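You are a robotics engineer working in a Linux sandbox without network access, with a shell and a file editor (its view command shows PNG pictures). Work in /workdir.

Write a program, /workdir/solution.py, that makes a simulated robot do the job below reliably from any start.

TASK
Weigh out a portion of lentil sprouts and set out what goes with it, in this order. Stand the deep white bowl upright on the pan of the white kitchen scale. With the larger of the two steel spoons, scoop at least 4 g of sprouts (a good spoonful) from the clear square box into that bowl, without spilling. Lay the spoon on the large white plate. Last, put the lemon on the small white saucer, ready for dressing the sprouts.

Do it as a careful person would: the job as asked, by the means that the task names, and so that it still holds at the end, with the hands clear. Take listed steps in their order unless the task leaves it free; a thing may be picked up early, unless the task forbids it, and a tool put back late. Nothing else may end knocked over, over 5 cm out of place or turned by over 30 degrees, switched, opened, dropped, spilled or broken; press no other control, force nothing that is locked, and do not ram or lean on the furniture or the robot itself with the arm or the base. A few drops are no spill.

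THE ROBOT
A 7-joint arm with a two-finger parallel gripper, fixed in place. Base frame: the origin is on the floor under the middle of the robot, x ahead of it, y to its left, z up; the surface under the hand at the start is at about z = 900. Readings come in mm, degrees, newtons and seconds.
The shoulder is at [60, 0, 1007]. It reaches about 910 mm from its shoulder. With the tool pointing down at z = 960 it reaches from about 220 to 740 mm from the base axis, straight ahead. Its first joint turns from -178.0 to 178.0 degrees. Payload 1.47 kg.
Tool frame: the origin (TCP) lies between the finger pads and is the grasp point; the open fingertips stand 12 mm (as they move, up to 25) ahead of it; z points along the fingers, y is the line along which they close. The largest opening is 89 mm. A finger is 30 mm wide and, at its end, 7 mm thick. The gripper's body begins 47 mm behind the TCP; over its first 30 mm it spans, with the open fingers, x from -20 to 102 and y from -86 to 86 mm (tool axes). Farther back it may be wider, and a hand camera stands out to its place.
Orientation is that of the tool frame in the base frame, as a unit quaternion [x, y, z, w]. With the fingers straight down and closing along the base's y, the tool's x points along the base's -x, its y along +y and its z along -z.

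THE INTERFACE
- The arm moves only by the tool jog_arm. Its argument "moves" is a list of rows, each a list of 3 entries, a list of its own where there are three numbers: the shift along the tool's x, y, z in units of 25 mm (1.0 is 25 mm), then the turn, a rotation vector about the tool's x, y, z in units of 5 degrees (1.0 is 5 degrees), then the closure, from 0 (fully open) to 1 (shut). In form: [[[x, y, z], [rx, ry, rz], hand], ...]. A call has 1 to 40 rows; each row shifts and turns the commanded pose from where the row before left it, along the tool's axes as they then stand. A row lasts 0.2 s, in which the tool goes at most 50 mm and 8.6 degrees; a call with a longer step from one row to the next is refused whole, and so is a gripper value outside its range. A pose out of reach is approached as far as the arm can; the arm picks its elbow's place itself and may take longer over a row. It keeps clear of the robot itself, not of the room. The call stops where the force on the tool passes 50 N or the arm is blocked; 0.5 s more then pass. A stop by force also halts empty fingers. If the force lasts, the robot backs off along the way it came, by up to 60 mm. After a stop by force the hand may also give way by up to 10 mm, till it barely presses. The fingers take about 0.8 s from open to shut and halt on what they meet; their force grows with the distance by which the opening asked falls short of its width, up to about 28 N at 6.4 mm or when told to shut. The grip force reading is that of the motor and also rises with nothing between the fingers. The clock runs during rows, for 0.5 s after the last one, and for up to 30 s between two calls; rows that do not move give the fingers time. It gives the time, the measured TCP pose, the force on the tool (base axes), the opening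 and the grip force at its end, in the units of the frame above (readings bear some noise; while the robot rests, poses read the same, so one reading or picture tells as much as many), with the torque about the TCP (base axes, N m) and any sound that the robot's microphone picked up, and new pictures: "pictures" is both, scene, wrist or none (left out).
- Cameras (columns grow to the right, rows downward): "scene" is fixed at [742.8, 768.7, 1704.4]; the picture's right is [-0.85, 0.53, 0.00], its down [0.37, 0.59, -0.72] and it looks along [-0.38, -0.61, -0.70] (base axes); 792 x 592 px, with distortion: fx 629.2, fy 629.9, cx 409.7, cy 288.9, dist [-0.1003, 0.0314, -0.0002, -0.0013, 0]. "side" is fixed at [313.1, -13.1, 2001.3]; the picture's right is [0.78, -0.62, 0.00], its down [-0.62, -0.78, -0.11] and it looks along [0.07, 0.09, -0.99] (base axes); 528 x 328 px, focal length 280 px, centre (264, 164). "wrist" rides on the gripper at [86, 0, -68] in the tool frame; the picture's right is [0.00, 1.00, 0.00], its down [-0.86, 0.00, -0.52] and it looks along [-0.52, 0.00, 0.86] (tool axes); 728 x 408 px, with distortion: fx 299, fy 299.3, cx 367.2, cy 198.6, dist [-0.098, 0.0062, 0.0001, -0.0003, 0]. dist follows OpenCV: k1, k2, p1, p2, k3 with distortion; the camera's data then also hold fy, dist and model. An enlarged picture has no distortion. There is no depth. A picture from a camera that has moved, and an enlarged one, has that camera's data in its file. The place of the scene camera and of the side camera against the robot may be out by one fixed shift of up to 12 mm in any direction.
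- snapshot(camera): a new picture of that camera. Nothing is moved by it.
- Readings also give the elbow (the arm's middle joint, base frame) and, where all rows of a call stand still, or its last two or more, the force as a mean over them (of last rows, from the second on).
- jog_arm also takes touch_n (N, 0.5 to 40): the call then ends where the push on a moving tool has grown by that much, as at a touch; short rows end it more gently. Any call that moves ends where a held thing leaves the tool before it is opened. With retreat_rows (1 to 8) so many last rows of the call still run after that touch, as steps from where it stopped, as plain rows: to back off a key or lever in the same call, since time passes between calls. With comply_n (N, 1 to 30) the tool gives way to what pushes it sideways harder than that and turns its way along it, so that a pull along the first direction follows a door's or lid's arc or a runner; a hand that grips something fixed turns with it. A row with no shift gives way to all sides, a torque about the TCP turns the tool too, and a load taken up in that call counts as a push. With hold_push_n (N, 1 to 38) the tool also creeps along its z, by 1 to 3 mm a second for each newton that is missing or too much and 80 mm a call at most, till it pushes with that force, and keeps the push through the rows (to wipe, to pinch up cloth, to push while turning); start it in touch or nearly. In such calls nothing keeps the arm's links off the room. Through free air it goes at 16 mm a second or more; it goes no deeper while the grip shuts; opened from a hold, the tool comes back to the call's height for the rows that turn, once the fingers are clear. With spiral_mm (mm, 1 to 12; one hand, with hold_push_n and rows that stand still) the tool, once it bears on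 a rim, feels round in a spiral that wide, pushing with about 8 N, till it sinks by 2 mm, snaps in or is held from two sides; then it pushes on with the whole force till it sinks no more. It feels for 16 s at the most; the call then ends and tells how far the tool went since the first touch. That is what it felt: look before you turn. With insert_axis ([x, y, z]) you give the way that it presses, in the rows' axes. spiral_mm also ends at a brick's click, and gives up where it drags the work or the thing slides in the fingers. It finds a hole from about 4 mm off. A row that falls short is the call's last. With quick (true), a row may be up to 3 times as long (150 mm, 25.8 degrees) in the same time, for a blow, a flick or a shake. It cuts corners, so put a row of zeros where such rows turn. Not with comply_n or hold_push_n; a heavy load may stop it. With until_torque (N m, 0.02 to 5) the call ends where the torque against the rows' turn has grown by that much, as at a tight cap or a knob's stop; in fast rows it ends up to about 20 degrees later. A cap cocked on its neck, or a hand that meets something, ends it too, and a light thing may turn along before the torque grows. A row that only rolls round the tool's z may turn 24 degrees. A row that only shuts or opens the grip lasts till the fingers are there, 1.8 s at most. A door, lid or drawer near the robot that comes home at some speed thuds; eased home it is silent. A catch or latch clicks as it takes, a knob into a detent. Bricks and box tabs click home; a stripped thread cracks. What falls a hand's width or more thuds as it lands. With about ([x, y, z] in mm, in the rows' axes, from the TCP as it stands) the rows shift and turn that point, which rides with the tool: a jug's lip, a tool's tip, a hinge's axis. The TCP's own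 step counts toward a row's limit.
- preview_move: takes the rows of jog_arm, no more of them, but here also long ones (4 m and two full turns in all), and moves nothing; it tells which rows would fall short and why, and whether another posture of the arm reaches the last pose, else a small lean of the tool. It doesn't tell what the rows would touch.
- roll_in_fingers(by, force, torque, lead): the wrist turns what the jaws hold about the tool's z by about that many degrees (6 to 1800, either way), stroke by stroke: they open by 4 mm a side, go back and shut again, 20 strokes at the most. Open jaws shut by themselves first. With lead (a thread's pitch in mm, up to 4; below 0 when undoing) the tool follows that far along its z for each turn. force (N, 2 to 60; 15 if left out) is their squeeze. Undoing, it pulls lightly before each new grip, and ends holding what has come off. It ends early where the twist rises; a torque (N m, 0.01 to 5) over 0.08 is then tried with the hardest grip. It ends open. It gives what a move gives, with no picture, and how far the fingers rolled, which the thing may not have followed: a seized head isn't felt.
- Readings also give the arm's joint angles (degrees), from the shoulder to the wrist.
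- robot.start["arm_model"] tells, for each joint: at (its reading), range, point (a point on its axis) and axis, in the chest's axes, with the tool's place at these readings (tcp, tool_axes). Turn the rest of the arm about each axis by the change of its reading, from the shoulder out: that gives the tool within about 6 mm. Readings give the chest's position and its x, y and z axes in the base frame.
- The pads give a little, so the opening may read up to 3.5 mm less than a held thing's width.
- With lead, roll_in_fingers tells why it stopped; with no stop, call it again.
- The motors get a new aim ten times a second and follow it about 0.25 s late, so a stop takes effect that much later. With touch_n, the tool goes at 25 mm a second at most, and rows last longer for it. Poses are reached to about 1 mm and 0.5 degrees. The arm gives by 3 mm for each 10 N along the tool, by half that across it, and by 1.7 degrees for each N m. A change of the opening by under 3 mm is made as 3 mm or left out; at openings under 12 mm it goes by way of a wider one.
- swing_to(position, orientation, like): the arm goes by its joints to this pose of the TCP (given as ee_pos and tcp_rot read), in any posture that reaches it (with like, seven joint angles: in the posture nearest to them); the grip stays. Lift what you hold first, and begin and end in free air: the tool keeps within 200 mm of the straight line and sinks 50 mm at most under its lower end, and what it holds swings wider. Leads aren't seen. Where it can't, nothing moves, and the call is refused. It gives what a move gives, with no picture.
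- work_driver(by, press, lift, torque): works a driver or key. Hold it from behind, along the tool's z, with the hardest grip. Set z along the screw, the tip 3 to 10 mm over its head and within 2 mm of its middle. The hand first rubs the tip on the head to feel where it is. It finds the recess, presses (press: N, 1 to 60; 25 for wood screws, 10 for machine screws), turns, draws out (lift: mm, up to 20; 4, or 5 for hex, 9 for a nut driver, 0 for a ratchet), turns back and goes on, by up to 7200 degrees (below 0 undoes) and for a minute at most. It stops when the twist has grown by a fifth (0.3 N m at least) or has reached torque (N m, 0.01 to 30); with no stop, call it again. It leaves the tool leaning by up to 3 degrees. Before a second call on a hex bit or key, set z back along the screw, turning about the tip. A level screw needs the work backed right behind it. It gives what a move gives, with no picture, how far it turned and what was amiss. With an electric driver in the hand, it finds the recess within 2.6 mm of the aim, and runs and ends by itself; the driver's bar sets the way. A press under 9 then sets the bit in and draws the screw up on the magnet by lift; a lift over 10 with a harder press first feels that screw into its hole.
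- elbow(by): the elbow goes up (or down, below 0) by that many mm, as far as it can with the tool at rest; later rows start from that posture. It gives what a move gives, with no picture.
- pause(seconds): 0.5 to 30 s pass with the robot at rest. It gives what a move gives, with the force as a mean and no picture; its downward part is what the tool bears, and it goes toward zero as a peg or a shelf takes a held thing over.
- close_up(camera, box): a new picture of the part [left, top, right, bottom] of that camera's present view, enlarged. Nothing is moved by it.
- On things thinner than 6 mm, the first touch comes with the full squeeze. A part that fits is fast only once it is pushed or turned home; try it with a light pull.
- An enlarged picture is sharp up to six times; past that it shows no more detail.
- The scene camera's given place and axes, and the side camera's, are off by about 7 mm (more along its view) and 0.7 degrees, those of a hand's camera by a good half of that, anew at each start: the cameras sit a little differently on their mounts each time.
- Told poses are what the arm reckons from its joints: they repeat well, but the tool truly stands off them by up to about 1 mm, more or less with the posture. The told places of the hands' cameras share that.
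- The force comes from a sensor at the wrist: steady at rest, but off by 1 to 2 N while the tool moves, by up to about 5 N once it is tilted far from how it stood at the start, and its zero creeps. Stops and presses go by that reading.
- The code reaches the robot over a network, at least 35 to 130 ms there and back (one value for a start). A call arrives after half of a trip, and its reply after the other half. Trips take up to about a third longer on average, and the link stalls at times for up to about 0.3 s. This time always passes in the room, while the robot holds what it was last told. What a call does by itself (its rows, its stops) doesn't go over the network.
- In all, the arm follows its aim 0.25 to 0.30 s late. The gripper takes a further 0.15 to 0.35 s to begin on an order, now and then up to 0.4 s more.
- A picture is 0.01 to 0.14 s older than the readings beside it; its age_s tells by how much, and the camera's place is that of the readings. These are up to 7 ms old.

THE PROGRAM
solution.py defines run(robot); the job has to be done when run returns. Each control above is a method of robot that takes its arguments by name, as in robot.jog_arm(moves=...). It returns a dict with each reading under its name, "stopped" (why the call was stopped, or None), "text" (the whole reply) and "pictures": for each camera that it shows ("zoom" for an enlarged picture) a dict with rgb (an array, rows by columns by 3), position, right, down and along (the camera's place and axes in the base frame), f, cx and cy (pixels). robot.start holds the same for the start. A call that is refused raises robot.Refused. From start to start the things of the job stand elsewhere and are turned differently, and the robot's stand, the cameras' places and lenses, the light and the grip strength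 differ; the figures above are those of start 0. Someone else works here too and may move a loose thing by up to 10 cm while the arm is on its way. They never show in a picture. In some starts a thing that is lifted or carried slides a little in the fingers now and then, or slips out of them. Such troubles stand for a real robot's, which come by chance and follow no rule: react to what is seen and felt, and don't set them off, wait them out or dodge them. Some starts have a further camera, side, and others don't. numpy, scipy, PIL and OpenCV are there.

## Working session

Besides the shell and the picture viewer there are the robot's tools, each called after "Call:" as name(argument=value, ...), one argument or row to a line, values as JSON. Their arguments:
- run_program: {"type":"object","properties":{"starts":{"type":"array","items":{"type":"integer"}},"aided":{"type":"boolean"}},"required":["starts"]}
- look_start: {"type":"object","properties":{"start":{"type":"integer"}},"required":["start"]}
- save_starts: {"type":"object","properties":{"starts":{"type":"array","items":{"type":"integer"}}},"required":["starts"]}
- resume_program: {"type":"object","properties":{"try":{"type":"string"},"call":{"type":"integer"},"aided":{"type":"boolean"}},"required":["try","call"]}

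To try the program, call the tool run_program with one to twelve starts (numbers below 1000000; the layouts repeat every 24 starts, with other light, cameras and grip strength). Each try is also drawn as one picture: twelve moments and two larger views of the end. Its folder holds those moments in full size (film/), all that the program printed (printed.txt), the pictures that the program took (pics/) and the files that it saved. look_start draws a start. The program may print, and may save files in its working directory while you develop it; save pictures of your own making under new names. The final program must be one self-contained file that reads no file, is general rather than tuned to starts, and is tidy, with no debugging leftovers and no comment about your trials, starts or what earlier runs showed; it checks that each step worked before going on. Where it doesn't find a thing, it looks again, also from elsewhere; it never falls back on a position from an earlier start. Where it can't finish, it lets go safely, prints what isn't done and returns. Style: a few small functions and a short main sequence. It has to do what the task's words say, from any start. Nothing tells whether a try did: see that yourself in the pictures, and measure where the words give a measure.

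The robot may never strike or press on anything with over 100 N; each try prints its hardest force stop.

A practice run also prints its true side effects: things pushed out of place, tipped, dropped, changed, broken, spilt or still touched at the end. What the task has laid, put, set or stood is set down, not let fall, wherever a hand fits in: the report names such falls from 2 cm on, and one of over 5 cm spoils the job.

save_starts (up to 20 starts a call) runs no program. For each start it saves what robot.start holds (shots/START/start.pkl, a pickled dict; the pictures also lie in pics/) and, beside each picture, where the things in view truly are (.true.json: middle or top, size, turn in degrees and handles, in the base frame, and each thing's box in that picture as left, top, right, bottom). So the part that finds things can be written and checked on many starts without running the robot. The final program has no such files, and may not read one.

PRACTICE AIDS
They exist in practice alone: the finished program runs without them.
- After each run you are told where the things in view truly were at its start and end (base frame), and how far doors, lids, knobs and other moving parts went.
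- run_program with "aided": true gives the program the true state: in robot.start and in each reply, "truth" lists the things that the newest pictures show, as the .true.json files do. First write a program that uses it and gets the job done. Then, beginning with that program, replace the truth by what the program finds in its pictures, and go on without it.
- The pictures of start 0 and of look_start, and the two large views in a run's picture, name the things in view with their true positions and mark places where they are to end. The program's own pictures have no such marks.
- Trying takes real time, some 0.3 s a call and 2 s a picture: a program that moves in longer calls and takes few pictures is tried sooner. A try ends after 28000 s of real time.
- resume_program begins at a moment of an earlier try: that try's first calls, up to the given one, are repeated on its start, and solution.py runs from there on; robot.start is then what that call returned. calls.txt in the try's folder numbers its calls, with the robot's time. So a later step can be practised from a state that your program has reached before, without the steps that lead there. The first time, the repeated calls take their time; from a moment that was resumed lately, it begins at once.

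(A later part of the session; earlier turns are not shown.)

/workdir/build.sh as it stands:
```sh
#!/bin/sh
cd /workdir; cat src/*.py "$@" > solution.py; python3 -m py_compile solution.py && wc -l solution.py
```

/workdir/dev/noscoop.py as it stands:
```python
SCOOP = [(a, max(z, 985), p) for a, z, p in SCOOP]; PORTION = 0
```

```bash
cd /workdir; sed -n '9,200p' runs/017_start66/log.txt | cut -c1-170 | grep -v "^[0-9.]* \[.* 88.7 *$"
```

```text
  mount [-1.6  1.3  2.2]
  see bowl r680 v7 0.86 [478. 140.] 0.0 err [-0. -2.]
  see scale r680 v7 0.76 [603. 346.] 45 err [-3. -3.]
  see display r100 v7 0.76 [544. 286.] 45 err None
  see spoon r680 v7 0.70 [225. 258.] 136 err [ 3. -2.]
  see box r680 v7 0.60 [399. 470.] 43 err [-4. -4.]
  see plate r680 v7 0.81 [ 12. 546.] 0.0 err [-0. -3.]
  see lemon r680 v7 0.84 [382. 271.] 101 err [ 1. -4.]
  see saucer r680 v7 0.86 [248. 652.] 0.0 err [-2. -6.]
37.0 [  18  400 1180    0    0    0] [ 18 -11   0  93   0  98   0] F [0.0, 0.1, 0.2] w 50.0   
38.6 [   8  435 1075    1    0   20] [ 10  -7 -12 108  18  82 -13] F [-0.1, -0.7, -0.2] w 50.0   
  see bowl r130 v8 0.76 [480. 138.] 0.0 err [ 2. -4.]
40.5 [   7  435 1074    1    0   20] [ 10  -7 -13 108  18  83 -14] F [0.2, -0.5, 0.3] w 50.0   
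43.8 [   7  435 1012    1    0   20] [ 10  -6 -12 118  19  73 -17] F [-0.2, -0.3, 0.2] w 50.0   touch
  see bowl r30 v9 0.65 [479. 136.] 0.0 err [ 1. -6.]
48.1 [  9 436 966   0   0  20] [ 11  -4 -11 123  21  66 -18] F [-0.1, -0.6, 0.3] w 50.0   touch
49.5 [  9 436 966   0   0  20] [ 11  -4 -11 123  20  66 -18] F [-0.6, -0.1, 0.1] w 12.1   
51.2 [   9  435 1012    0    0   20] [ 11  -6 -11 117  19  73 -15] F [-0.1, -0.5, -3.2] w 12.1 bowl  
54.4 [  33  588 1025  -91    1   20] [ 26   7   7 106   0  48  91] F [-1.0, -0.7, -3.1] w 12.1 bowl  
  in hand bowl off [ 3.  0. -0.] tilt 1 w 12.1
  see scale r130 v10 0.76 [605. 349.] 45 err [-1. -0.]
56.9 [  33  592 1024  -91    0   20] [ 26   8   7 105  -1  48  91] F [-0.3, -0.1, -3.2] w 12.1 bowl  
59.0 [ 33 592 998 -91   0  20] [ 26   9   7 108  -2  44  92] F [-0.3, -0.1, -3.0] w 12.1 bowl  touch
  in hand bowl off [3. 1. 0.] tilt 0 w 12.1
  see scale r30 v11 0.85 [605. 349.] 45 err [-1.  0.]
63.3 [ 33 592 984 -91   0  20] [ 26   9   7 110  -2  41  92] F [-0.1, 0.0, -1.4] w 12.1 bowl stopped in row 13: the force on the tool changed by as much  touch
64.7 [ 33 592 984 -91   0  20] [ 26   9   7 110  -2  41  92] F [-0.4, -0.2, 0.0] w 37.6   
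66.0 [  33  580 1017  -91    0   20] [ 26   6   7 109  -1  46  91] F [-0.2, 0.2, 0.0] w 37.6   
67.0 [  33  580 1076  -91    0   20] [ 26   4   7 101  -1  55  91] F [-0.3, 0.0, -0.6] w 37.6   
70.2 [  41  518 1100   -9  -29   -1] [ 31 -14  10 120  -4  45  12] F [-0.5, 0.2, -0.3] w 37.6   
  MOVED cereal bowl [620.0, 363.0, 966.0] -34.0 -> [621.0, 364.0, 952.0] -34.0 tilt 0
  see display r130 v12 0.80 [546. 287.] 45 err None
  read 333
72.7 [  33  557 1096    0  -33    1] [ 29  -8   3 118   2  37  -2] F [-0.6, 0.0, 0.2] w 37.6   
  see bowl on scale r130 v13 0.50 [625. 362.] 0.0 err [ 4. -2.]
77.1 [  57  400 1180    0    0    0] [ 52 -11   4  94   1  98  -1] F [0.0, 0.2, 0.1] w 33.7   
80.3 [  56  304 1037   81  -30    0] [ 74 -40 -31 140  11  74 -90] F [0.3, -0.9, 0.1] w 33.7   
  see spoon r130 v14 0.73 [225. 258.] 135 err [ 3. -2.]
82.5 [  55  305 1037   80  -30    0] [ 73 -41 -30 141  11  74 -89] F [-0.1, -0.6, 0.3] w 33.7   
86.2 [ 55 305 965  79 -30   0] [ 72 -38 -33 151  11  63 -95] F [0.0, -0.8, 0.1] w 33.7   touch
  see spoon r30 v15 0.73 [225. 258.] 135 err [ 3. -2.]
90.0 [ 58 307 931  77 -30   0] [ 75 -35 -34 155  14  56 -97] F [0.2, -0.6, 0.3] w 33.7   touch
91.7 [ 58 307 931  77 -30   0] [ 75 -35 -34 155  14  56 -97] F [0.3, -0.5, 0.1] w 7.2   
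SETBACK the spoon slipped out of the fingers
93.3 [ 58 307 951  77 -30   0] [ 74 -37 -32 153  13  60 -95] F [0.4, -0.7, 0.3] w 0.0  stopped in row 4: the held thing left the tool; the commande 
94.9 [  58  307 1080   77  -30    0] [ 73 -40 -27 135  13  79 -86] F [0.2, -0.6, 0.3] w 0.0   
  see spoon r680 v23 0.71 [228. 255.] 136 err [ 3. -3.]
126.0 [  57  400 1180    0    0    0] [ 54 -11   2  94   0  97   0] F [-0.2, 0.0, 0.1] w 33.7   
129.2 [  55  303 1037   82  -30    0] [ 72 -40 -31 140  11  75 -91] F [0.0, -0.6, 0.5] w 33.7   
  see spoon r130 v24 0.73 [227. 256.] 136 err [ 2. -2.]
131.5 [  55  303 1037   81  -30    0] [ 72 -40 -30 140  11  75 -91] F [0.2, -0.6, 0.3] w 33.7   
135.1 [ 55 304 966  81 -30   0] [ 72 -37 -34 150  12  64 -97] F [0.4, -0.6, 0.4] w 33.7   touch
  see spoon r30 v25 0.74 [227. 256.] 136 err [ 2. -2.]
139.2 [ 58 306 931  79 -30   0] [ 75 -36 -35 155  13  57 -98] F [-0.1, -0.5, -0.2] w 33.7   touch
140.6 [ 58 306 931  79 -30   0] [ 75 -36 -35 155  13  56 -98] F [0.0, -0.4, 0.3] w 7.2   
142.1 [ 58 306 951  79 -30   0] [ 74 -37 -33 152  12  60 -96] F [0.0, -0.8, -0.5] w 7.2 spoon  
143.3 [  58  305 1031   79  -30    0] [ 73 -41 -29 142  12  72 -90] F [0.1, -0.8, -0.3] w 7.2 spoon  
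147.4 [  61  502 1081  -41  -30   -1] [ 22 -15  43 119 -14  52  52] F [-0.1, 0.2, -0.2] w 7.2 spoon  
  in hand spoon off [ 3.  1. -1.] tilt 1 w 7.2
  see box r130 v26 0.76 [400. 471.] 45 err [-3. -3.]
149.5 [  61  503 1080  -42  -30    0] [ 22 -15  43 119 -14  52  53] F [-0.5, 0.3, -0.3] w 7.2 spoon  
152.0 [  58  534 1064  -38    8    0] [24 22 41 78 -8 92 44] F [-0.1, -0.5, 0.0] w 7.2 spoon  touch
  in hand spoon off [3. 0. 0.] tilt 38 w 7.2
  see box r30 v27 0.58 [405. 474.] 40 err [ 2. -0.]
154.4 [  57  538 1016  -38   10    0] [24 23 40 83 -8 86 44] F [0.2, -0.1, -0.2] w 7.2 spoon  
159.9 [  57  544 1028  -37  -33   -1] [ 26  -4  37 119 -30  44  63] F [-0.4, 0.0, -0.4] w 7.2 spoon  
163.4 [  36  611 1034  -35  -33    0] [ 17  10  27 105 -37  46  63] F [-0.2, 0.4, -0.2] w 7.2 spoon  
  in hand spoon off [ 2. -0. -1.] tilt 3 w 7.2
  see bowl on scale r130 v28 0.67 [622. 364.] 0.0 err [ 1. -0.]
165.4 [  37  609 1032  -35  -33    0] [ 17   9  27 106 -37  46  64] F [-0.4, 0.6, -0.4] w 7.2 spoon  
166.7 [  37  609 1021  -36  -30    0] [ 17  11  27 104 -34  48  61] F [0.0, 0.5, -0.3] w 7.2 spoon  touch
  in hand spoon off [ 3.  1. -0.] tilt 1 w 7.2
  see bowl on scale r30 v29 0.62 [625. 363.] 0.0 err [ 4. -1.]
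171.5 [  34  611 1014  -64   21   56] [-16  10  43 117  75  35   8] F [-0.4, -0.8, -0.1] w 7.2 spoon  
174.6 [  36  610 1036  -35  -30    0] [ 18  10  26 103 -33  50  59] F [-0.6, 0.0, -0.3] w 6.8 spoon  
176.1 [  41  517 1098   -9  -29    0] [ 18 -15  22 120   2  44   8] F [-0.3, 0.1, -0.7] w 6.8 spoon  
  in hand spoon off [2. 0. 0.] tilt 2 w 6.8
  see display r130 v30 0.84 [546. 287.] 45 err None
  read 340
182.4 [  95  556 1034    0  -27   -1] [ 46  -5  48 120   6  36  -4] F [-0.1, -0.6, -0.2] w 6.8 spoon  
  in hand spoon off [ 2.  0. -1.] tilt 8 w 6.8
  see plate r130 v31 0.79 [ 13. 549.] 0.0 err [ 1. -0.]
184.4 [  95  557 1034    0  -27   -1] [ 46  -5  48 120   6  36  -4] F [-0.1, -0.5, -0.3] w 6.8 spoon  
187.9 [ 95 557 967   0 -27   0] [ 46   2  49 127  -2  25   2] F [-0.1, -0.4, -0.3] w 6.8 spoon  touch
  in hand spoon off [ 3.  0. -0.] tilt 8 w 6.8
  see plate r30 v32 0.77 [ 13. 548.] 0.0 err [ 1. -1.]
191.8 [ 95 557 952   0 -27   0] [ 46   4  49 128  -6  23   3] F [-0.1, -0.9, 0.0] w 6.8 spoon stopped in row 12: the force on the tool changed by as much  touch
193.3 [ 95 557 953   0 -27   0] [ 46   4  49 128  -6  23   3] F [-0.2, -0.4, -0.2] w 32.8   
194.6 [ 95 542 984   1 -27  -1] [ 46  -4  49 128   6  28  -5] F [-0.3, -0.3, 0.1] w 32.8   
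195.6 [  95  541 1043    1  -27    0] [ 47 -10  46 122  12  38  -9] F [-0.2, -0.7, -0.1] w 32.8   
197.0 [  95  470 1102    0  -25    0] [ 52 -26  35 124  23  54 -17] F [-0.2, -0.7, 0.5] w 32.8   
  MOVED spoon [12.0, 551.0, 945.0] 95.0 -> [12.0, 550.0, 922.0] 96.0 tilt 2
  see spoon on plate r130 v33 0.68 [ 14. 543.] 96 err [ 2. -7.]
  see lemon r130 v34 0.84 [383. 270.] 100 err [ 2. -5.]
209.4 [ 39 419 982  60 -10   0] [ 44 -14  -9 130   8  59 -68] F [0.3, -0.3, 0.2] w 88.7   touch
  see lemon r30 v35 0.77 [384. 268.] 100 err [ 3. -7.]
213.8 [ 40 420 934  60 -10   0] [ 45 -10  -8 135   9  51 -69] F [0.0, -0.1, 0.0] w 88.7   touch
215.8 [ 40 420 934  60 -10   0] [ 45 -10  -8 135   9  51 -69] F [0.1, -0.1, 0.4] w 54.0   
217.6 [  40  420 1019   60  -10    0] [ 44 -15  -7 125   7  65 -66] F [0.2, -0.2, -1.3] w 54.0 lemon  
221.7 [  74  679 1022    0  -10    0] [72 35  4 62 -2 73  1] F [0.0, -0.2, -1.3] w 54.0 lemon  
  in hand lemon off [ 6.  1. -0.] tilt 1 w 54.0
  see saucer r130 v36 0.70 [251. 655.] 0.0 err [ 1. -3.]
223.7 [  74  681 1021    0   -9    0] [72 37  4 59 -2 75  1] F [-0.2, 0.0, -1.1] w 54.0 lemon  
226.7 [ 74 683 963   0  -9   0] [71 37  4 69 -3 65  2] F [0.0, 0.1, -0.8] w 54.0 lemon  touch
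  in hand lemon off [ 6.  1. -0.] tilt 0 w 54.0
  see saucer r30 v37 0.71 [251. 655.] 0.0 err [ 1. -3.]
232.2 [ 74 683 938   0  -9   0] [71 37  4 72 -3 61  1] F [0.1, 0.0, 0.4] w 54.0 lemon stopped in row 19: the force on the tool changed by as much  touch
233.4 [ 74 683 938   0  -9   0] [71 37  4 72 -3 61  1] F [-0.1, -0.1, 0.1] w 79.6   
234.7 [ 74 676 973   0  -9   0] [71 35  5 70 -3 66  1] F [0.2, 0.2, -0.1] w 79.6   
235.9 [  74  677 1032    0   -9    0] [71 36  5 59 -3 76  1] F [0.1, 0.0, 0.1] w 79.6   
237.5 [  74  568 1095    0  -34    0] [ 67  -6   6 117   1  35   0] F [0.1, 0.0, -0.4] w 79.6   
  MOVED lemon [253.0, 661.0, 958.0] -105.0 -> [253.0, 661.0, 932.0] -105.0 tilt 0
  see lemon r130 v38 0.85 [254. 657.] 73 err [ 1. -4.]
```

View /workdir/runs/017_start66/film.png

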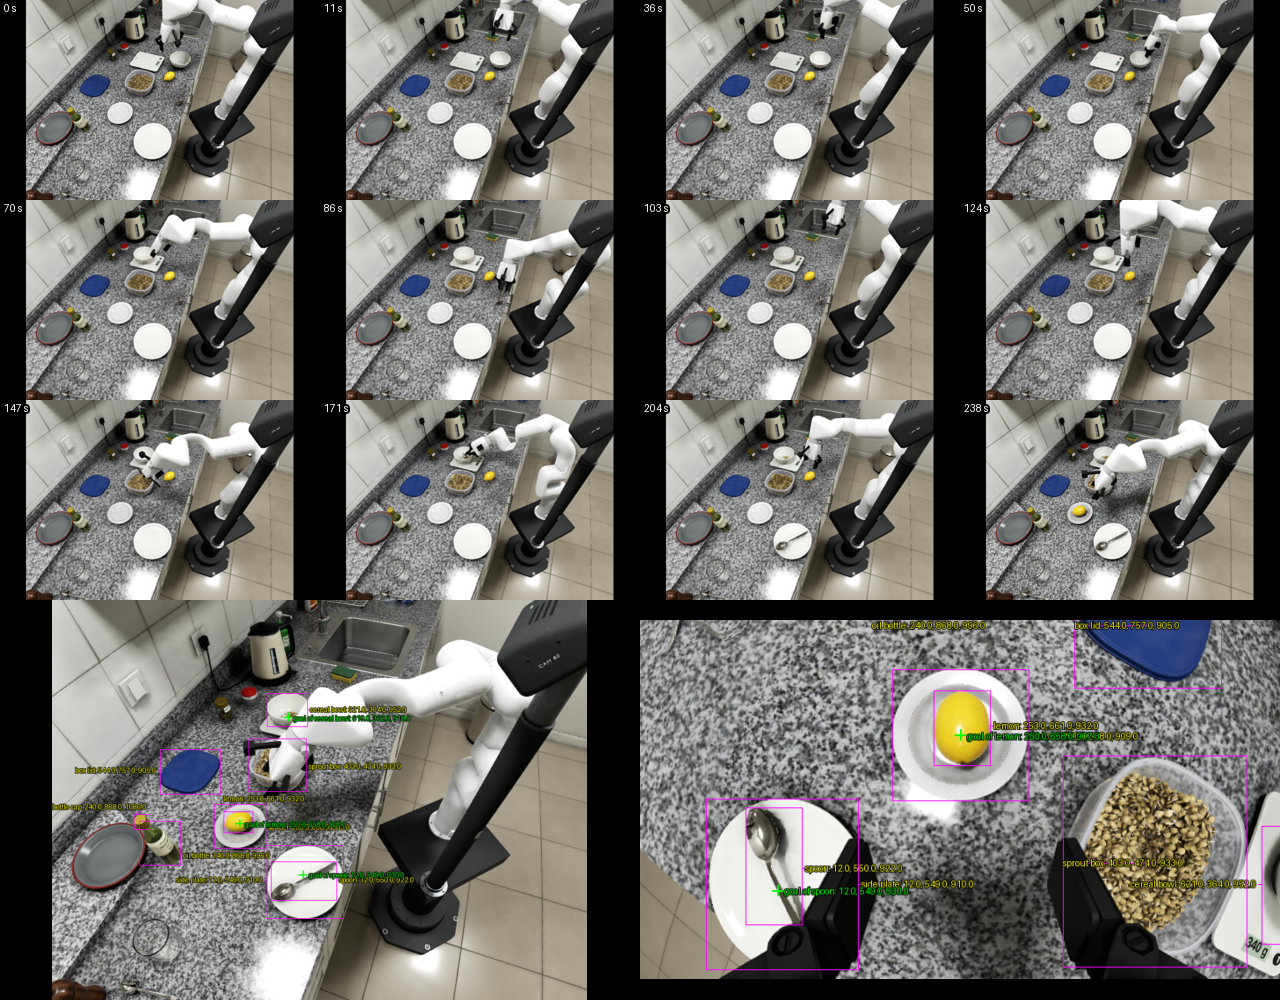

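```bash
cd /workdir && ./build.sh dev/debug.py dev/noscoop.py
```

```text
883 solution.py
```

Call:
run_program(
  starts=[62,64,65,73,74,75,76,77,78,79,80,81],
  aided=true,
)

```text
start 62: the program ran to its end; ended at 180 s after 132 calls; force stops 0; side effects: none; picture: runs/018_start62/film.png
truly, at the start (base frame, mm): cereal bowl middle [372.0, -239.0, 934.0], turned 59.0 degrees; kitchen scale pan top [643.0, -182.0, 918.0], turned -90.0 degrees; spoon middle [370.0, 30.0, 909.0], turned 0.0 degrees; sprout box middle [570.0, 50.0, 933.0], turned -90.0 degrees; side plate middle [370.0, 250.0, 910.0], turned -90.0 degrees; lemon middle [356.0, -45.0, 928.0], turned 21.0 degrees; saucer middle [567.0, 309.0, 909.0], turned -99.0 degrees; bottle cap middle [734.0, 443.0, 1086.0], turned -70.0 degrees; oil bottle middle [734.0, 443.0, 996.0], turned -70.0 degrees
truly, at the end (base frame, mm): cereal bowl middle [646.0, -182.0, 952.0], turned 0.0 degrees; kitchen scale pan top [643.0, -182.0, 918.0], turned -90.0 degrees; spoon middle [372.0, 253.0, 923.0], turned 39.0 degrees; sprout box middle [570.0, 50.0, 933.0], turned -90.0 degrees; side plate middle [370.0, 250.0, 910.0], turned -90.0 degrees; lemon middle [562.0, 307.0, 932.0], turned 30.0 degrees; saucer middle [567.0, 309.0, 909.0], turned -99.0 degrees; bottle cap middle [734.0, 443.0, 1086.0], turned -70.0 degrees; oil bottle middle [734.0, 443.0, 996.0], turned -70.0 degrees; tumbler middle [600.0, 650.0, 946.0], turned -90.0 degrees; box lid middle [870.0, 150.0, 905.0], turned -90.0 degrees
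truly, parts that move: kitchen scale tare button slides from 0 (shut) to 2 (open) mm: -0 at the start, -0 to -0 on the way, -0 at the end; dial turns from 0 (shut) to 355 (open) degrees: 0 at the start, 0 to 0 on the way, 0 at the end; kettle switch turns from 0 (shut) to 14 (open) degrees: 0 at the start, 0 to 0 on the way, 0 at the end
0 g of sprouts in the bowl
Done.

start 64: the program ran to its end; ended at 229 s after 150 calls; force stops 0; side effects: none; picture: runs/018_start64/film.png
truly, at the start (base frame, mm): cereal bowl middle [401.0, -80.0, 934.0], turned 1.0 degrees; kitchen scale pan top [643.0, -32.0, 918.0], turned -90.0 degrees; spoon middle [381.0, 250.0, 909.0], turned -111.0 degrees; sprout box middle [570.0, 200.0, 933.0], turned -90.0 degrees; side plate middle [359.0, 597.0, 910.0], turned -78.0 degrees; lemon middle [330.0, 83.0, 928.0], turned 154.0 degrees; saucer middle [654.0, 402.0, 909.0], turned 90.0 degrees; kitchen scale tare button middle [539.0, -87.0, 919.0], slid to -0.0 (shut 0.0, open 2.0); kitchen scale middle [625.0, -32.0, 909.0], turned -90.0 degrees; sponge middle [550.0, -395.0, 916.0]
truly, at the end (base frame, mm): cereal bowl middle [648.0, -33.0, 952.0], turned -70.0 degrees; kitchen scale pan top [643.0, -32.0, 918.0], turned -90.0 degrees; spoon middle [361.0, 595.0, 922.0], turned 61.0 degrees; sprout box middle [570.0, 200.0, 933.0], turned -90.0 degrees; side plate middle [359.0, 597.0, 910.0], turned -78.0 degrees; lemon middle [656.0, 404.0, 932.0], turned -144.0 degrees; saucer middle [654.0, 402.0, 909.0], turned 90.0 degrees; bottle cap middle [734.0, 593.0, 1086.0], turned -70.0 degrees; oil bottle middle [734.0, 593.0, 996.0], turned -70.0 degrees; box lid middle [870.0, 300.0, 905.0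], turned -90.0 degrees; kitchen scale middle [625.0, -32.0, 909.0], turned -90.0 degrees
truly, parts that move: kitchen scale tare button slides from 0 (shut) to 2 (open) mm: -0 at the start, -0 to -0 on the way, -0 at the end; kettle switch turns from 0 (shut) to 14 (open) degrees: 0 at the start, 0 to 0 on the way, 0 at the end; dial turns from 0 (shut) to 355 (open) degrees: 0 at the start, 0 to 0 on the way, 0 at the end; kettle lid turns from 0 (shut) to 82 (open) degrees: -0 at the start, -0 to -0 on the way, -0 at the end; left bowl cupboard door turns from 0 (shut) to 108 (open) degrees: 0 at the start, 0 to 0 on the way, 0 at the end; top counter drawer slides from 0 (shut) to 475 (open) mm: 0 at the start, 0 to 0 on the way, 0 at the end; second counter drawer slides from 0 (shut) to 475 (open) mm: 0 at the start, 0 to 0 on the way, 0 at the end; cupboard lamp switch rocker turns from -7 (shut) to 7 (open) degrees: -7 at the start, -7 to -7 on the way, -7 at the end
Setback: got no grip on the spoon
0 g of sprouts in the bowl
Done.

start 65: the program ran to its end; ended at 193 s after 132 calls; force stops 0; side effects: none; picture: runs/018_start65/film.png
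truly, at the start (base frame, mm): cereal bowl middle [349.0, -187.0, 934.0], turned -177.0 degrees; kitchen scale pan top [643.0, -132.0, 918.0], turned -90.0 degrees; spoon middle [370.0, 80.0, 909.0], turned 0.0 degrees; sprout box middle [570.0, 100.0, 933.0], turned -90.0 degrees; side plate middle [382.0, 422.0, 910.0], turned 19.0 degrees; lemon middle [433.0, 166.0, 928.0], turned 87.0 degrees; saucer middle [629.0, 309.0, 909.0], turned 73.0 degrees
truly, at the end (base frame, mm): cereal bowl middle [649.0, -128.0, 952.0], turned 124.0 degrees; kitchen scale pan top [643.0, -132.0, 918.0], turned -90.0 degrees; spoon middle [382.0, 424.0, 922.0], turned 53.0 degrees; sprout box middle [570.0, 100.0, 933.0], turned -90.0 degrees; side plate middle [382.0, 422.0, 910.0], turned 19.0 degrees; lemon middle [619.0, 317.0, 932.0], turned -149.0 degrees; saucer middle [629.0, 309.0, 909.0], turned 73.0 degrees; bottle cap middle [734.0, 493.0, 1086.0], turned -70.0 degrees; oil bottle middle [734.0, 493.0, 996.0], turned -70.0 degrees; box lid middle [870.0, 200.0, 905.0], turned -90.0 degrees; kitchen scale middle [625.0, -132.0, 909.0], turned -90.0 degrees
truly, parts that move: kitchen scale tare button slides from 0 (shut) to 2 (open) mm: -0 at the start, -0 to -0 on the way, -0 at the end; dial turns from 0 (shut) to 355 (open) degrees: 0 at the start, 0 to 0 on the way, 0 at the end; kettle switch turns from 0 (shut) to 14 (open) degrees: 0 at the start, 0 to 0 on the way, 0 at the end; top counter drawer slides from 0 (shut) to 475 (open) mm: 0 at the start, 0 to 0 on the way, 0 at the end
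0 g of sprouts in the bowl
Done.

start 73: the program ran to its end; ended at 192 s after 132 calls; force stops 0; side effects: none; picture: runs/018_start73/film.png
truly, at the start (base frame, mm): cereal bowl middle [370.0, -250.0, 934.0], turned -90.0 degrees; kitchen scale pan top [643.0, -232.0, 918.0], turned -90.0 degrees; spoon middle [366.0, 0.0, 909.0], turned 139.0 degrees; sprout box middle [570.0, 0.0, 933.0], turned -90.0 degrees; side plate middle [362.0, 432.0, 910.0], turned -140.0 degrees; lemon middle [390.0, -120.0, 928.0], turned 0.0 degrees; saucer middle [667.0, 209.0, 909.0], turned 74.0 degrees; kitchen scale tare button middle [539.0, -287.0, 919.0], slid to -0.0 (shut 0.0, open 2.0); kitchen scale middle [625.0, -232.0, 909.0], turned -90.0 degrees
truly, at the end (base frame, mm): cereal bowl middle [644.0, -237.0, 952.0], turned -156.0 degrees; kitchen scale pan top [643.0, -232.0, 918.0], turned -90.0 degrees; spoon middle [367.0, 434.0, 923.0], turned 54.0 degrees; sprout box middle [570.0, 0.0, 933.0], turned -90.0 degrees; side plate middle [362.0, 432.0, 910.0], turned -140.0 degrees; lemon middle [664.0, 207.0, 932.0], turned 18.0 degrees; saucer middle [667.0, 209.0, 909.0], turned 74.0 degrees; bottle cap middle [734.0, 393.0, 1086.0], turned -70.0 degrees; oil bottle middle [734.0, 393.0, 996.0], turned -70.0 degrees; box lid middle [870.0, 100.0, 905.0], turned -90.0 degrees; fruit dish middle [875.0, 463.0, 938.0], turned -90.0 degrees
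truly, parts that move: kitchen scale tare button slides from 0 (shut) to 2 (open) mm: -0 at the start, -0 to -0 on the way, -0 at the end; dial turns from 0 (shut) to 355 (open) degrees: 0 at the start, 0 to 0 on the way, 0 at the end; kettle switch turns from 0 (shut) to 14 (open) degrees: 0 at the start, 0 to 0 on the way, 0 at the end; kettle lid turns from 0 (shut) to 82 (open) degrees: -0 at the start, -0 to -0 on the way, -0 at the end; top counter drawer slides from 0 (shut) to 475 (open) mm: 0 at the start, 0 to 0 on the way, 0 at the end; second counter drawer slides from 0 (shut) to 475 (open) mm: 0 at the start, 0 to 0 on the way, 0 at the end; cupboard lamp switch rocker turns from -7 (shut) to 7 (open) degrees: -7 at the start, -7 to -7 on the way, -7 at the end
0 g of sprouts in the bowl
Done.

start 74: the program ran to its end; ended at 188 s after 132 calls; force stops 0; side effects: none; picture: runs/018_start74/film.png
truly, at the start (base frame, mm): cereal bowl middle [491.0, 206.0, 934.0], turned 135.0 degrees; kitchen scale pan top [654.0, 397.0, 918.0], turned -45.0 degrees; spoon middle [219.0, 460.0, 909.0], turned -14.0 degrees; sprout box middle [438.0, 509.0, 933.0], turned -45.0 degrees; side plate middle [25.0, 638.0, 910.0], turned -155.0 degrees; lemon middle [396.0, 297.0, 928.0], turned 45.0 degrees; saucer middle [332.0, 727.0, 909.0], turned -138.0 degrees
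truly, at the end (base frame, mm): cereal bowl middle [654.0, 401.0, 952.0], turned 65.0 degrees; kitchen scale pan top [654.0, 397.0, 918.0], turned -45.0 degrees; spoon middle [24.0, 637.0, 923.0], turned 94.0 degrees; sprout box middle [438.0, 509.0, 933.0], turned -45.0 degrees; side plate middle [25.0, 638.0, 910.0], turned -155.0 degrees; lemon middle [331.0, 723.0, 932.0], turned 65.0 degrees; saucer middle [332.0, 727.0, 909.0], turned -138.0 degrees; bottle cap middle [276.0, 903.0, 1086.0], turned -25.0 degrees; oil bottle middle [276.0, 903.0, 996.0], turned -25.0 degrees; box lid middle [580.0, 792.0, 905.0], turned -45.0 degrees
truly, parts that move: kitchen scale tare button slides from 0 (shut) to 2 (open) mm: -0 at the start, -0 to -0 on the way, -0 at the end; kettle switch turns from 0 (shut) to 14 (open) degrees: 0 at the start, 0 to 0 on the way, 0 at the end; dial turns from 0 (shut) to 355 (open) degrees: 0 at the start, 0 to 0 on the way, 0 at the end; top counter drawer slides from 0 (shut) to 475 (open) mm: 0 at the start, 0 to 0 on the way, 0 at the end; second counter drawer slides from 0 (shut) to 475 (open) mm: 0 at the start, 0 to 0 on the way, 0 at the end
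0 g of sprouts in the bowl
Done.

start 75: the program ran to its end; ended at 198 s after 132 calls; force stops 0; side effects: none; picture: runs/018_start75/film.png
truly, at the start (base frame, mm): cereal bowl middle [154.0, -297.0, 934.0], turned -47.0 degrees; kitchen scale pan top [397.0, -513.0, 918.0], turned -135.0 degrees; spoon middle [392.0, -107.0, 909.0], turned 170.0 degrees; sprout box middle [509.0, -297.0, 933.0], turned -135.0 degrees; side plate middle [540.0, 30.0, 910.0], turned -38.0 degrees; lemon middle [297.0, -255.0, 928.0], turned -45.0 degrees; saucer middle [776.0, -37.0, 909.0], turned 41.0 degrees; kitchen scale tare button middle [284.0, -478.0, 919.0], slid to -0.0 (shut 0.0, open 2.0); kitchen scale middle [384.0, -500.0, 909.0], turned -135.0 degrees
truly, at the end (base frame, mm): cereal bowl middle [398.0, -519.0, 952.0], turned -109.0 degrees; kitchen scale pan top [397.0, -513.0, 918.0], turned -135.0 degrees; spoon middle [537.0, 31.0, 922.0], turned 4.0 degrees; sprout box middle [509.0, -297.0, 933.0], turned -135.0 degrees; side plate middle [540.0, 30.0, 910.0], turned -38.0 degrees; lemon middle [770.0, -37.0, 932.0], turned -8.0 degrees; saucer middle [776.0, -37.0, 909.0], turned 41.0 degrees; bottle cap middle [903.0, -135.0, 1086.0], turned -115.0 degrees; oil bottle middle [903.0, -135.0, 996.0], turned -115.0 degrees; tumbler middle [955.0, 106.0, 946.0], turned -135.0 degrees
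truly, parts that move: kitchen scale tare button slides from 0 (shut) to 2 (open) mm: -0 at the start, -0 to -0 on the way, -0 at the end; dial turns from 0 (shut) to 355 (open) degrees: 0 at the start, 0 to 0 on the way, 0 at the end; kettle switch turns from 0 (shut) to 14 (open) degrees: 0 at the start, 0 to 0 on the way, 0 at the end; kettle lid turns from 0 (shut) to 82 (open) degrees: -0 at the start, -0 to -0 on the way, -0 at the end; left bowl cupboard door turns from 0 (shut) to 108 (open) degrees: 0 at the start, 0 to 0 on the way, 0 at the end; mill head turns from 0 (shut) to 360 (open) degrees: 0 at the start, 0 to 0 on the way, 0 at the end
0 g of sprouts in the bowl
Done.

start 76: the program ran to its end; ended at 205 s after 143 calls; force stops 0; side effects: none; picture: runs/018_start76/film.png
truly, at the start (base frame, mm): cereal bowl middle [419.0, 184.0, 934.0], turned 136.0 degrees; kitchen scale pan top [583.0, 397.0, 918.0], turned -45.0 degrees; spoon middle [194.0, 371.0, 909.0], turned -148.0 degrees; sprout box middle [367.0, 509.0, 933.0], turned -45.0 degrees; side plate middle [22.0, 537.0, 910.0], turned 138.0 degrees; lemon middle [330.0, 320.0, 928.0], turned -120.0 degrees; saucer middle [197.0, 684.0, 909.0], turned -149.0 degrees; kitchen scale tare button middle [549.0, 284.0, 919.0], slid to -0.0 (shut 0.0, open 2.0)
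truly, at the end (base frame, mm): cereal bowl middle [585.0, 400.0, 952.0], turned 68.0 degrees; kitchen scale pan top [583.0, 397.0, 918.0], turned -45.0 degrees; spoon middle [26.0, 536.0, 923.0], turned 88.0 degrees; sprout box middle [367.0, 509.0, 933.0], turned -45.0 degrees; side plate middle [22.0, 537.0, 910.0], turned 138.0 degrees; lemon middle [196.0, 685.0, 932.0], turned -100.0 degrees; saucer middle [197.0, 684.0, 909.0], turned -149.0 degrees; bottle cap middle [205.0, 903.0, 1086.0], turned -25.0 degrees; oil bottle middle [205.0, 903.0, 996.0], turned -25.0 degrees; box lid middle [509.0, 792.0, 905.0], turned -45.0 degrees
truly, parts that move: kitchen scale tare button slides from 0 (shut) to 2 (open) mm: -0 at the start, -0 to -0 on the way, -0 at the end; kettle switch turns from 0 (shut) to 14 (open) degrees: 0 at the start, 0 to 0 on the way, 0 at the end; dial turns from 0 (shut) to 355 (open) degrees: 0 at the start, 0 to 0 on the way, 0 at the end; kettle lid turns from 0 (shut) to 82 (open) degrees: -0 at the start, -0 to -0 on the way, -0 at the end; left bowl cupboard door turns from 0 (shut) to 108 (open) degrees: 0 at the start, 0 to 0 on the way, 0 at the end
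0 g of sprouts in the bowl
Done.

start 77: the program ran to its end; ended at 191 s after 132 calls; force stops 0; side effects: none; picture: runs/018_start77/film.png
truly, at the start (base frame, mm): cereal bowl middle [385.0, -142.0, 934.0], turned 84.0 degrees; kitchen scale pan top [643.0, -82.0, 918.0], turned -90.0 degrees; spoon middle [289.0, 131.0, 909.0], turned -91.0 degrees; sprout box middle [570.0, 150.0, 933.0], turned -90.0 degrees; side plate middle [367.0, 422.0, 910.0], turned -118.0 degrees; lemon middle [391.0, 65.0, 928.0], turned -33.0 degrees; saucer middle [662.0, 397.0, 909.0], turned 74.0 degrees; kitchen scale tare button middle [539.0, -137.0, 919.0], slid to -0.0 (shut 0.0, open 2.0); kitchen scale middle [625.0, -82.0, 909.0], turned -90.0 degrees; sponge middle [550.0, -445.0, 916.0]
truly, at the end (base frame, mm): cereal bowl middle [648.0, -80.0, 952.0], turned 21.0 degrees; kitchen scale pan top [643.0, -82.0, 918.0], turned -90.0 degrees; spoon middle [369.0, 425.0, 923.0], turned 54.0 degrees; sprout box middle [570.0, 150.0, 933.0], turned -90.0 degrees; side plate middle [367.0, 422.0, 910.0], turned -118.0 degrees; lemon middle [657.0, 396.0, 932.0], turned 37.0 degrees; saucer middle [662.0, 397.0, 909.0], turned 74.0 degrees; bottle cap middle [734.0, 543.0, 1086.0], turned -70.0 degrees; oil bottle middle [734.0, 543.0, 996.0], turned -70.0 degrees; box lid middle [870.0, 250.0, 905.0], turned -90.0 degrees
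truly, parts that move: kitchen scale tare button slides from 0 (shut) to 2 (open) mm: -0 at the start, -0 to -0 on the way, -0 at the end; kettle switch turns from 0 (shut) to 14 (open) degrees: 0 at the start, 0 to 0 on the way, 0 at the end; dial turns from 0 (shut) to 355 (open) degrees: 0 at the start, 0 to 0 on the way, 0 at the end; kettle lid turns from 0 (shut) to 82 (open) degrees: -0 at the start, -0 to -0 on the way, -0 at the end; top counter drawer slides from 0 (shut) to 475 (open) mm: 0 at the start, 0 to 0 on the way, 0 at the end
0 g of sprouts in the bowl
Done.

start 78: the program ran to its end; ended at 196 s after 132 calls; force stops 0; side effects: none; picture: runs/018_start78/film.png
truly, at the start (base frame, mm): cereal bowl middle [440.0, -201.0, 934.0], turned -148.0 degrees; kitchen scale pan top [643.0, -32.0, 918.0], turned -90.0 degrees; spoon middle [315.0, 163.0, 909.0], turned -98.0 degrees; sprout box middle [570.0, 200.0, 933.0], turned -90.0 degrees; side plate middle [365.0, 527.0, 910.0], turned -171.0 degrees; lemon middle [414.0, 59.0, 928.0], turned 76.0 degrees; saucer middle [579.0, 535.0, 909.0], turned 168.0 degrees; kitchen scale tare button middle [539.0, -87.0, 919.0], slid to -0.0 (shut 0.0, open 2.0); sponge middle [550.0, -395.0, 916.0]; kitchen scale middle [625.0, -32.0, 909.0], turned -90.0 degrees; kettle switch middle [748.0, -304.0, 938.0], turned to 0.0 degrees (shut 0.0, open 14.0)
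truly, at the end (base frame, mm): cereal bowl middle [651.0, -30.0, 952.0], turned 153.0 degrees; kitchen scale pan top [643.0, -32.0, 918.0], turned -90.0 degrees; spoon middle [366.0, 528.0, 923.0], turned 60.0 degrees; sprout box middle [570.0, 200.0, 933.0], turned -90.0 degrees; side plate middle [365.0, 527.0, 910.0], turned -171.0 degrees; lemon middle [588.0, 531.0, 932.0], turned 55.0 degrees; saucer middle [579.0, 535.0, 909.0], turned 168.0 degrees; bottle cap middle [734.0, 593.0, 1086.0], turned -70.0 degrees; oil bottle middle [734.0, 593.0, 996.0], turned -70.0 degrees; tumbler middle [600.0, 800.0, 946.0], turned -90.0 degrees; box lid middle [870.0, 300.0, 905.0], turned -90.0 degrees
truly, parts that move: kitchen scale tare button slides from 0 (shut) to 2 (open) mm: -0 at the start, -0 to -0 on the way, -0 at the end; kettle switch turns from 0 (shut) to 14 (open) degrees: 0 at the start, 0 to 0 on the way, 0 at the end; dial turns from 0 (shut) to 355 (open) degrees: 0 at the start, 0 to 0 on the way, 0 at the end; kettle lid turns from 0 (shut) to 82 (open) degrees: -0 at the start, -0 to -0 on the way, -0 at the end; top counter drawer slides from 0 (shut) to 475 (open) mm: 0 at the start, 0 to 0 on the way, 0 at the end; mill head turns from 0 (shut) to 360 (open) degrees: 0 at the start, 0 to 0 on the way, 0 at the end
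0 g of sprouts in the bowl
Done.

start 79: the program ran to its end; ended at 399 s after 335 calls; force stops 0; side effects: scale was pushed out of place; picture: runs/018_start79/film.png
truly, at the start (base frame, mm): cereal bowl middle [496.0, 156.0, 934.0], turned 134.0 degrees; kitchen scale pan top [619.0, 362.0, 918.0], turned -45.0 degrees; spoon middle [276.0, 318.0, 909.0], turned 45.0 degrees; sprout box middle [403.0, 474.0, 933.0], turned -45.0 degrees; side plate middle [135.0, 452.0, 910.0], turned -42.0 degrees; lemon middle [319.0, 237.0, 928.0], turned 108.0 degrees; saucer middle [210.0, 669.0, 909.0], turned 131.0 degrees; kitchen scale tare button middle [584.0, 249.0, 919.0], slid to -0.0 (shut 0.0, open 2.0)
truly, at the end (base frame, mm): cereal bowl middle [652.0, 487.0, 952.0], turned 77.0 degrees; kitchen scale pan top [654.0, 483.0, 918.0], turned -29.0 degrees; spoon middle [276.0, 313.0, 909.0], turned 47.0 degrees; sprout box middle [403.0, 474.0, 933.0], turned -45.0 degrees; side plate middle [135.0, 452.0, 910.0], turned -42.0 degrees; lemon middle [319.0, 237.0, 928.0], turned 108.0 degrees; saucer middle [210.0, 669.0, 909.0], turned 131.0 degrees; kitchen scale tare button middle [653.0, 365.0, 919.0], slid to -0.0 (shut 0.0, open 2.0); kitchen scale middle [646.0, 467.0, 909.0], turned -29.0 degrees
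truly, parts that move: kitchen scale tare button slides from 0 (shut) to 2 (open) mm: -0 at the start, -0 to -0 on the way, -0 at the end; kettle switch turns from 0 (shut) to 14 (open) degrees: 0 at the start, 0 to 0 on the way, 0 at the end; dial turns from 0 (shut) to 355 (open) degrees: 0 at the start, 0 to 0 on the way, 0 at the end
Setback: the spoon slipped out of the fingers
Setback: out of reach
Setback: out of reach
Setback: out of reach
Setback: out of reach
Not done: sprouts in the bowl, spoon on the plate, lemon on the saucer

start 80: the program ran to its end; ended at 191 s after 132 calls; force stops 0; side effects: none; picture: runs/018_start80/film.png
truly, at the start (base frame, mm): cereal bowl middle [366.0, 144.0, 934.0], turned -141.0 degrees; kitchen scale pan top [583.0, 397.0, 918.0], turned -45.0 degrees; spoon middle [221.0, 359.0, 909.0], turned -160.0 degrees; sprout box middle [368.0, 509.0, 933.0], turned -45.0 degrees; side plate middle [65.0, 501.0, 910.0], turned 51.0 degrees; lemon middle [293.0, 279.0, 928.0], turned 39.0 degrees; saucer middle [137.0, 759.0, 909.0], turned 121.0 degrees; kitchen scale tare button middle [549.0, 284.0, 919.0], slid to -0.0 (shut 0.0, open 2.0); kitchen scale middle [571.0, 384.0, 909.0], turned -45.0 degrees
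truly, at the end (base frame, mm): cereal bowl middle [586.0, 401.0, 952.0], turned 150.0 degrees; kitchen scale pan top [583.0, 397.0, 918.0], turned -45.0 degrees; spoon middle [67.0, 503.0, 922.0], turned 90.0 degrees; sprout box middle [368.0, 509.0, 933.0], turned -45.0 degrees; side plate middle [65.0, 501.0, 910.0], turned 51.0 degrees; lemon middle [137.0, 754.0, 932.0], turned 87.0 degrees; saucer middle [137.0, 759.0, 909.0], turned 120.0 degrees; bottle cap middle [205.0, 903.0, 1086.0], turned -25.0 degrees; oil bottle middle [205.0, 903.0, 996.0], turned -25.0 degrees; tumbler middle [-35.0, 955.0, 946.0], turned -45.0 degrees
truly, parts that move: kitchen scale tare button slides from 0 (shut) to 2 (open) mm: -0 at the start, -0 to -0 on the way, -0 at the end; dial turns from 0 (shut) to 355 (open) degrees: 0 at the start, 0 to 0 on the way, 0 at the end; kettle switch turns from 0 (shut) to 14 (open) degrees: 0 at the start, 0 to 0 on the way, 0 at the end; kettle lid turns from 0 (shut) to 82 (open) degrees: -0 at the start, -0 to -0 on the way, -0 at the end; left bowl cupboard door turns from 0 (shut) to 108 (open) degrees: 0 at the start, 0 to 0 on the way, 0 at the end; top counter drawer slides from 0 (shut) to 475 (open) mm: 0 at the start, 0 to 0 on the way, 0 at the end
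0 g of sprouts in the bowl
Done.

start 81: the program ran to its end; ended at 194 s after 132 calls; force stops 0; side effects: none; picture: runs/018_start81/film.png
truly, at the start (base frame, mm): cereal bowl middle [380.0, 156.0, 934.0], turned 62.0 degrees; kitchen scale pan top [583.0, 397.0, 918.0], turned -45.0 degrees; spoon middle [226.0, 360.0, 909.0], turned -150.0 degrees; sprout box middle [368.0, 509.0, 933.0], turned -45.0 degrees; side plate middle [85.0, 509.0, 910.0], turned -45.0 degrees; lemon middle [325.0, 297.0, 928.0], turned 45.0 degrees; saucer middle [185.0, 693.0, 909.0], turned 144.0 degrees; kitchen scale tare button middle [549.0, 284.0, 919.0], slid to -0.0 (shut 0.0, open 2.0); kitchen scale middle [571.0, 384.0, 909.0], turned -45.0 degrees
truly, at the end (base frame, mm): cereal bowl middle [586.0, 403.0, 952.0], turned -6.0 degrees; kitchen scale pan top [583.0, 397.0, 918.0], turned -45.0 degrees; spoon middle [84.0, 511.0, 923.0], turned 88.0 degrees; sprout box middle [368.0, 509.0, 933.0], turned -45.0 degrees; side plate middle [85.0, 509.0, 910.0], turned -45.0 degrees; lemon middle [184.0, 688.0, 932.0], turned 82.0 degrees; saucer middle [185.0, 693.0, 909.0], turned 144.0 degrees; bottle cap middle [205.0, 903.0, 1086.0], turned -25.0 degrees; oil bottle middle [205.0, 903.0, 996.0], turned -25.0 degrees; box lid middle [509.0, 792.0, 905.0], turned -45.0 degrees
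truly, parts that move: kitchen scale tare button slides from 0 (shut) to 2 (open) mm: -0 at the start, -0 to -0 on the way, -0 at the end; dial turns from 0 (shut) to 355 (open) degrees: 0 at the start, 0 to 0 on the way, 0 at the end; kettle switch turns from 0 (shut) to 14 (open) degrees: 0 at the start, 0 to 0 on the way, 0 at the end; kettle lid turns from 0 (shut) to 82 (open) degrees: -0 at the start, -0 to -0 on the way, -0 at the end
0 g of sprouts in the bowl
Done.
```

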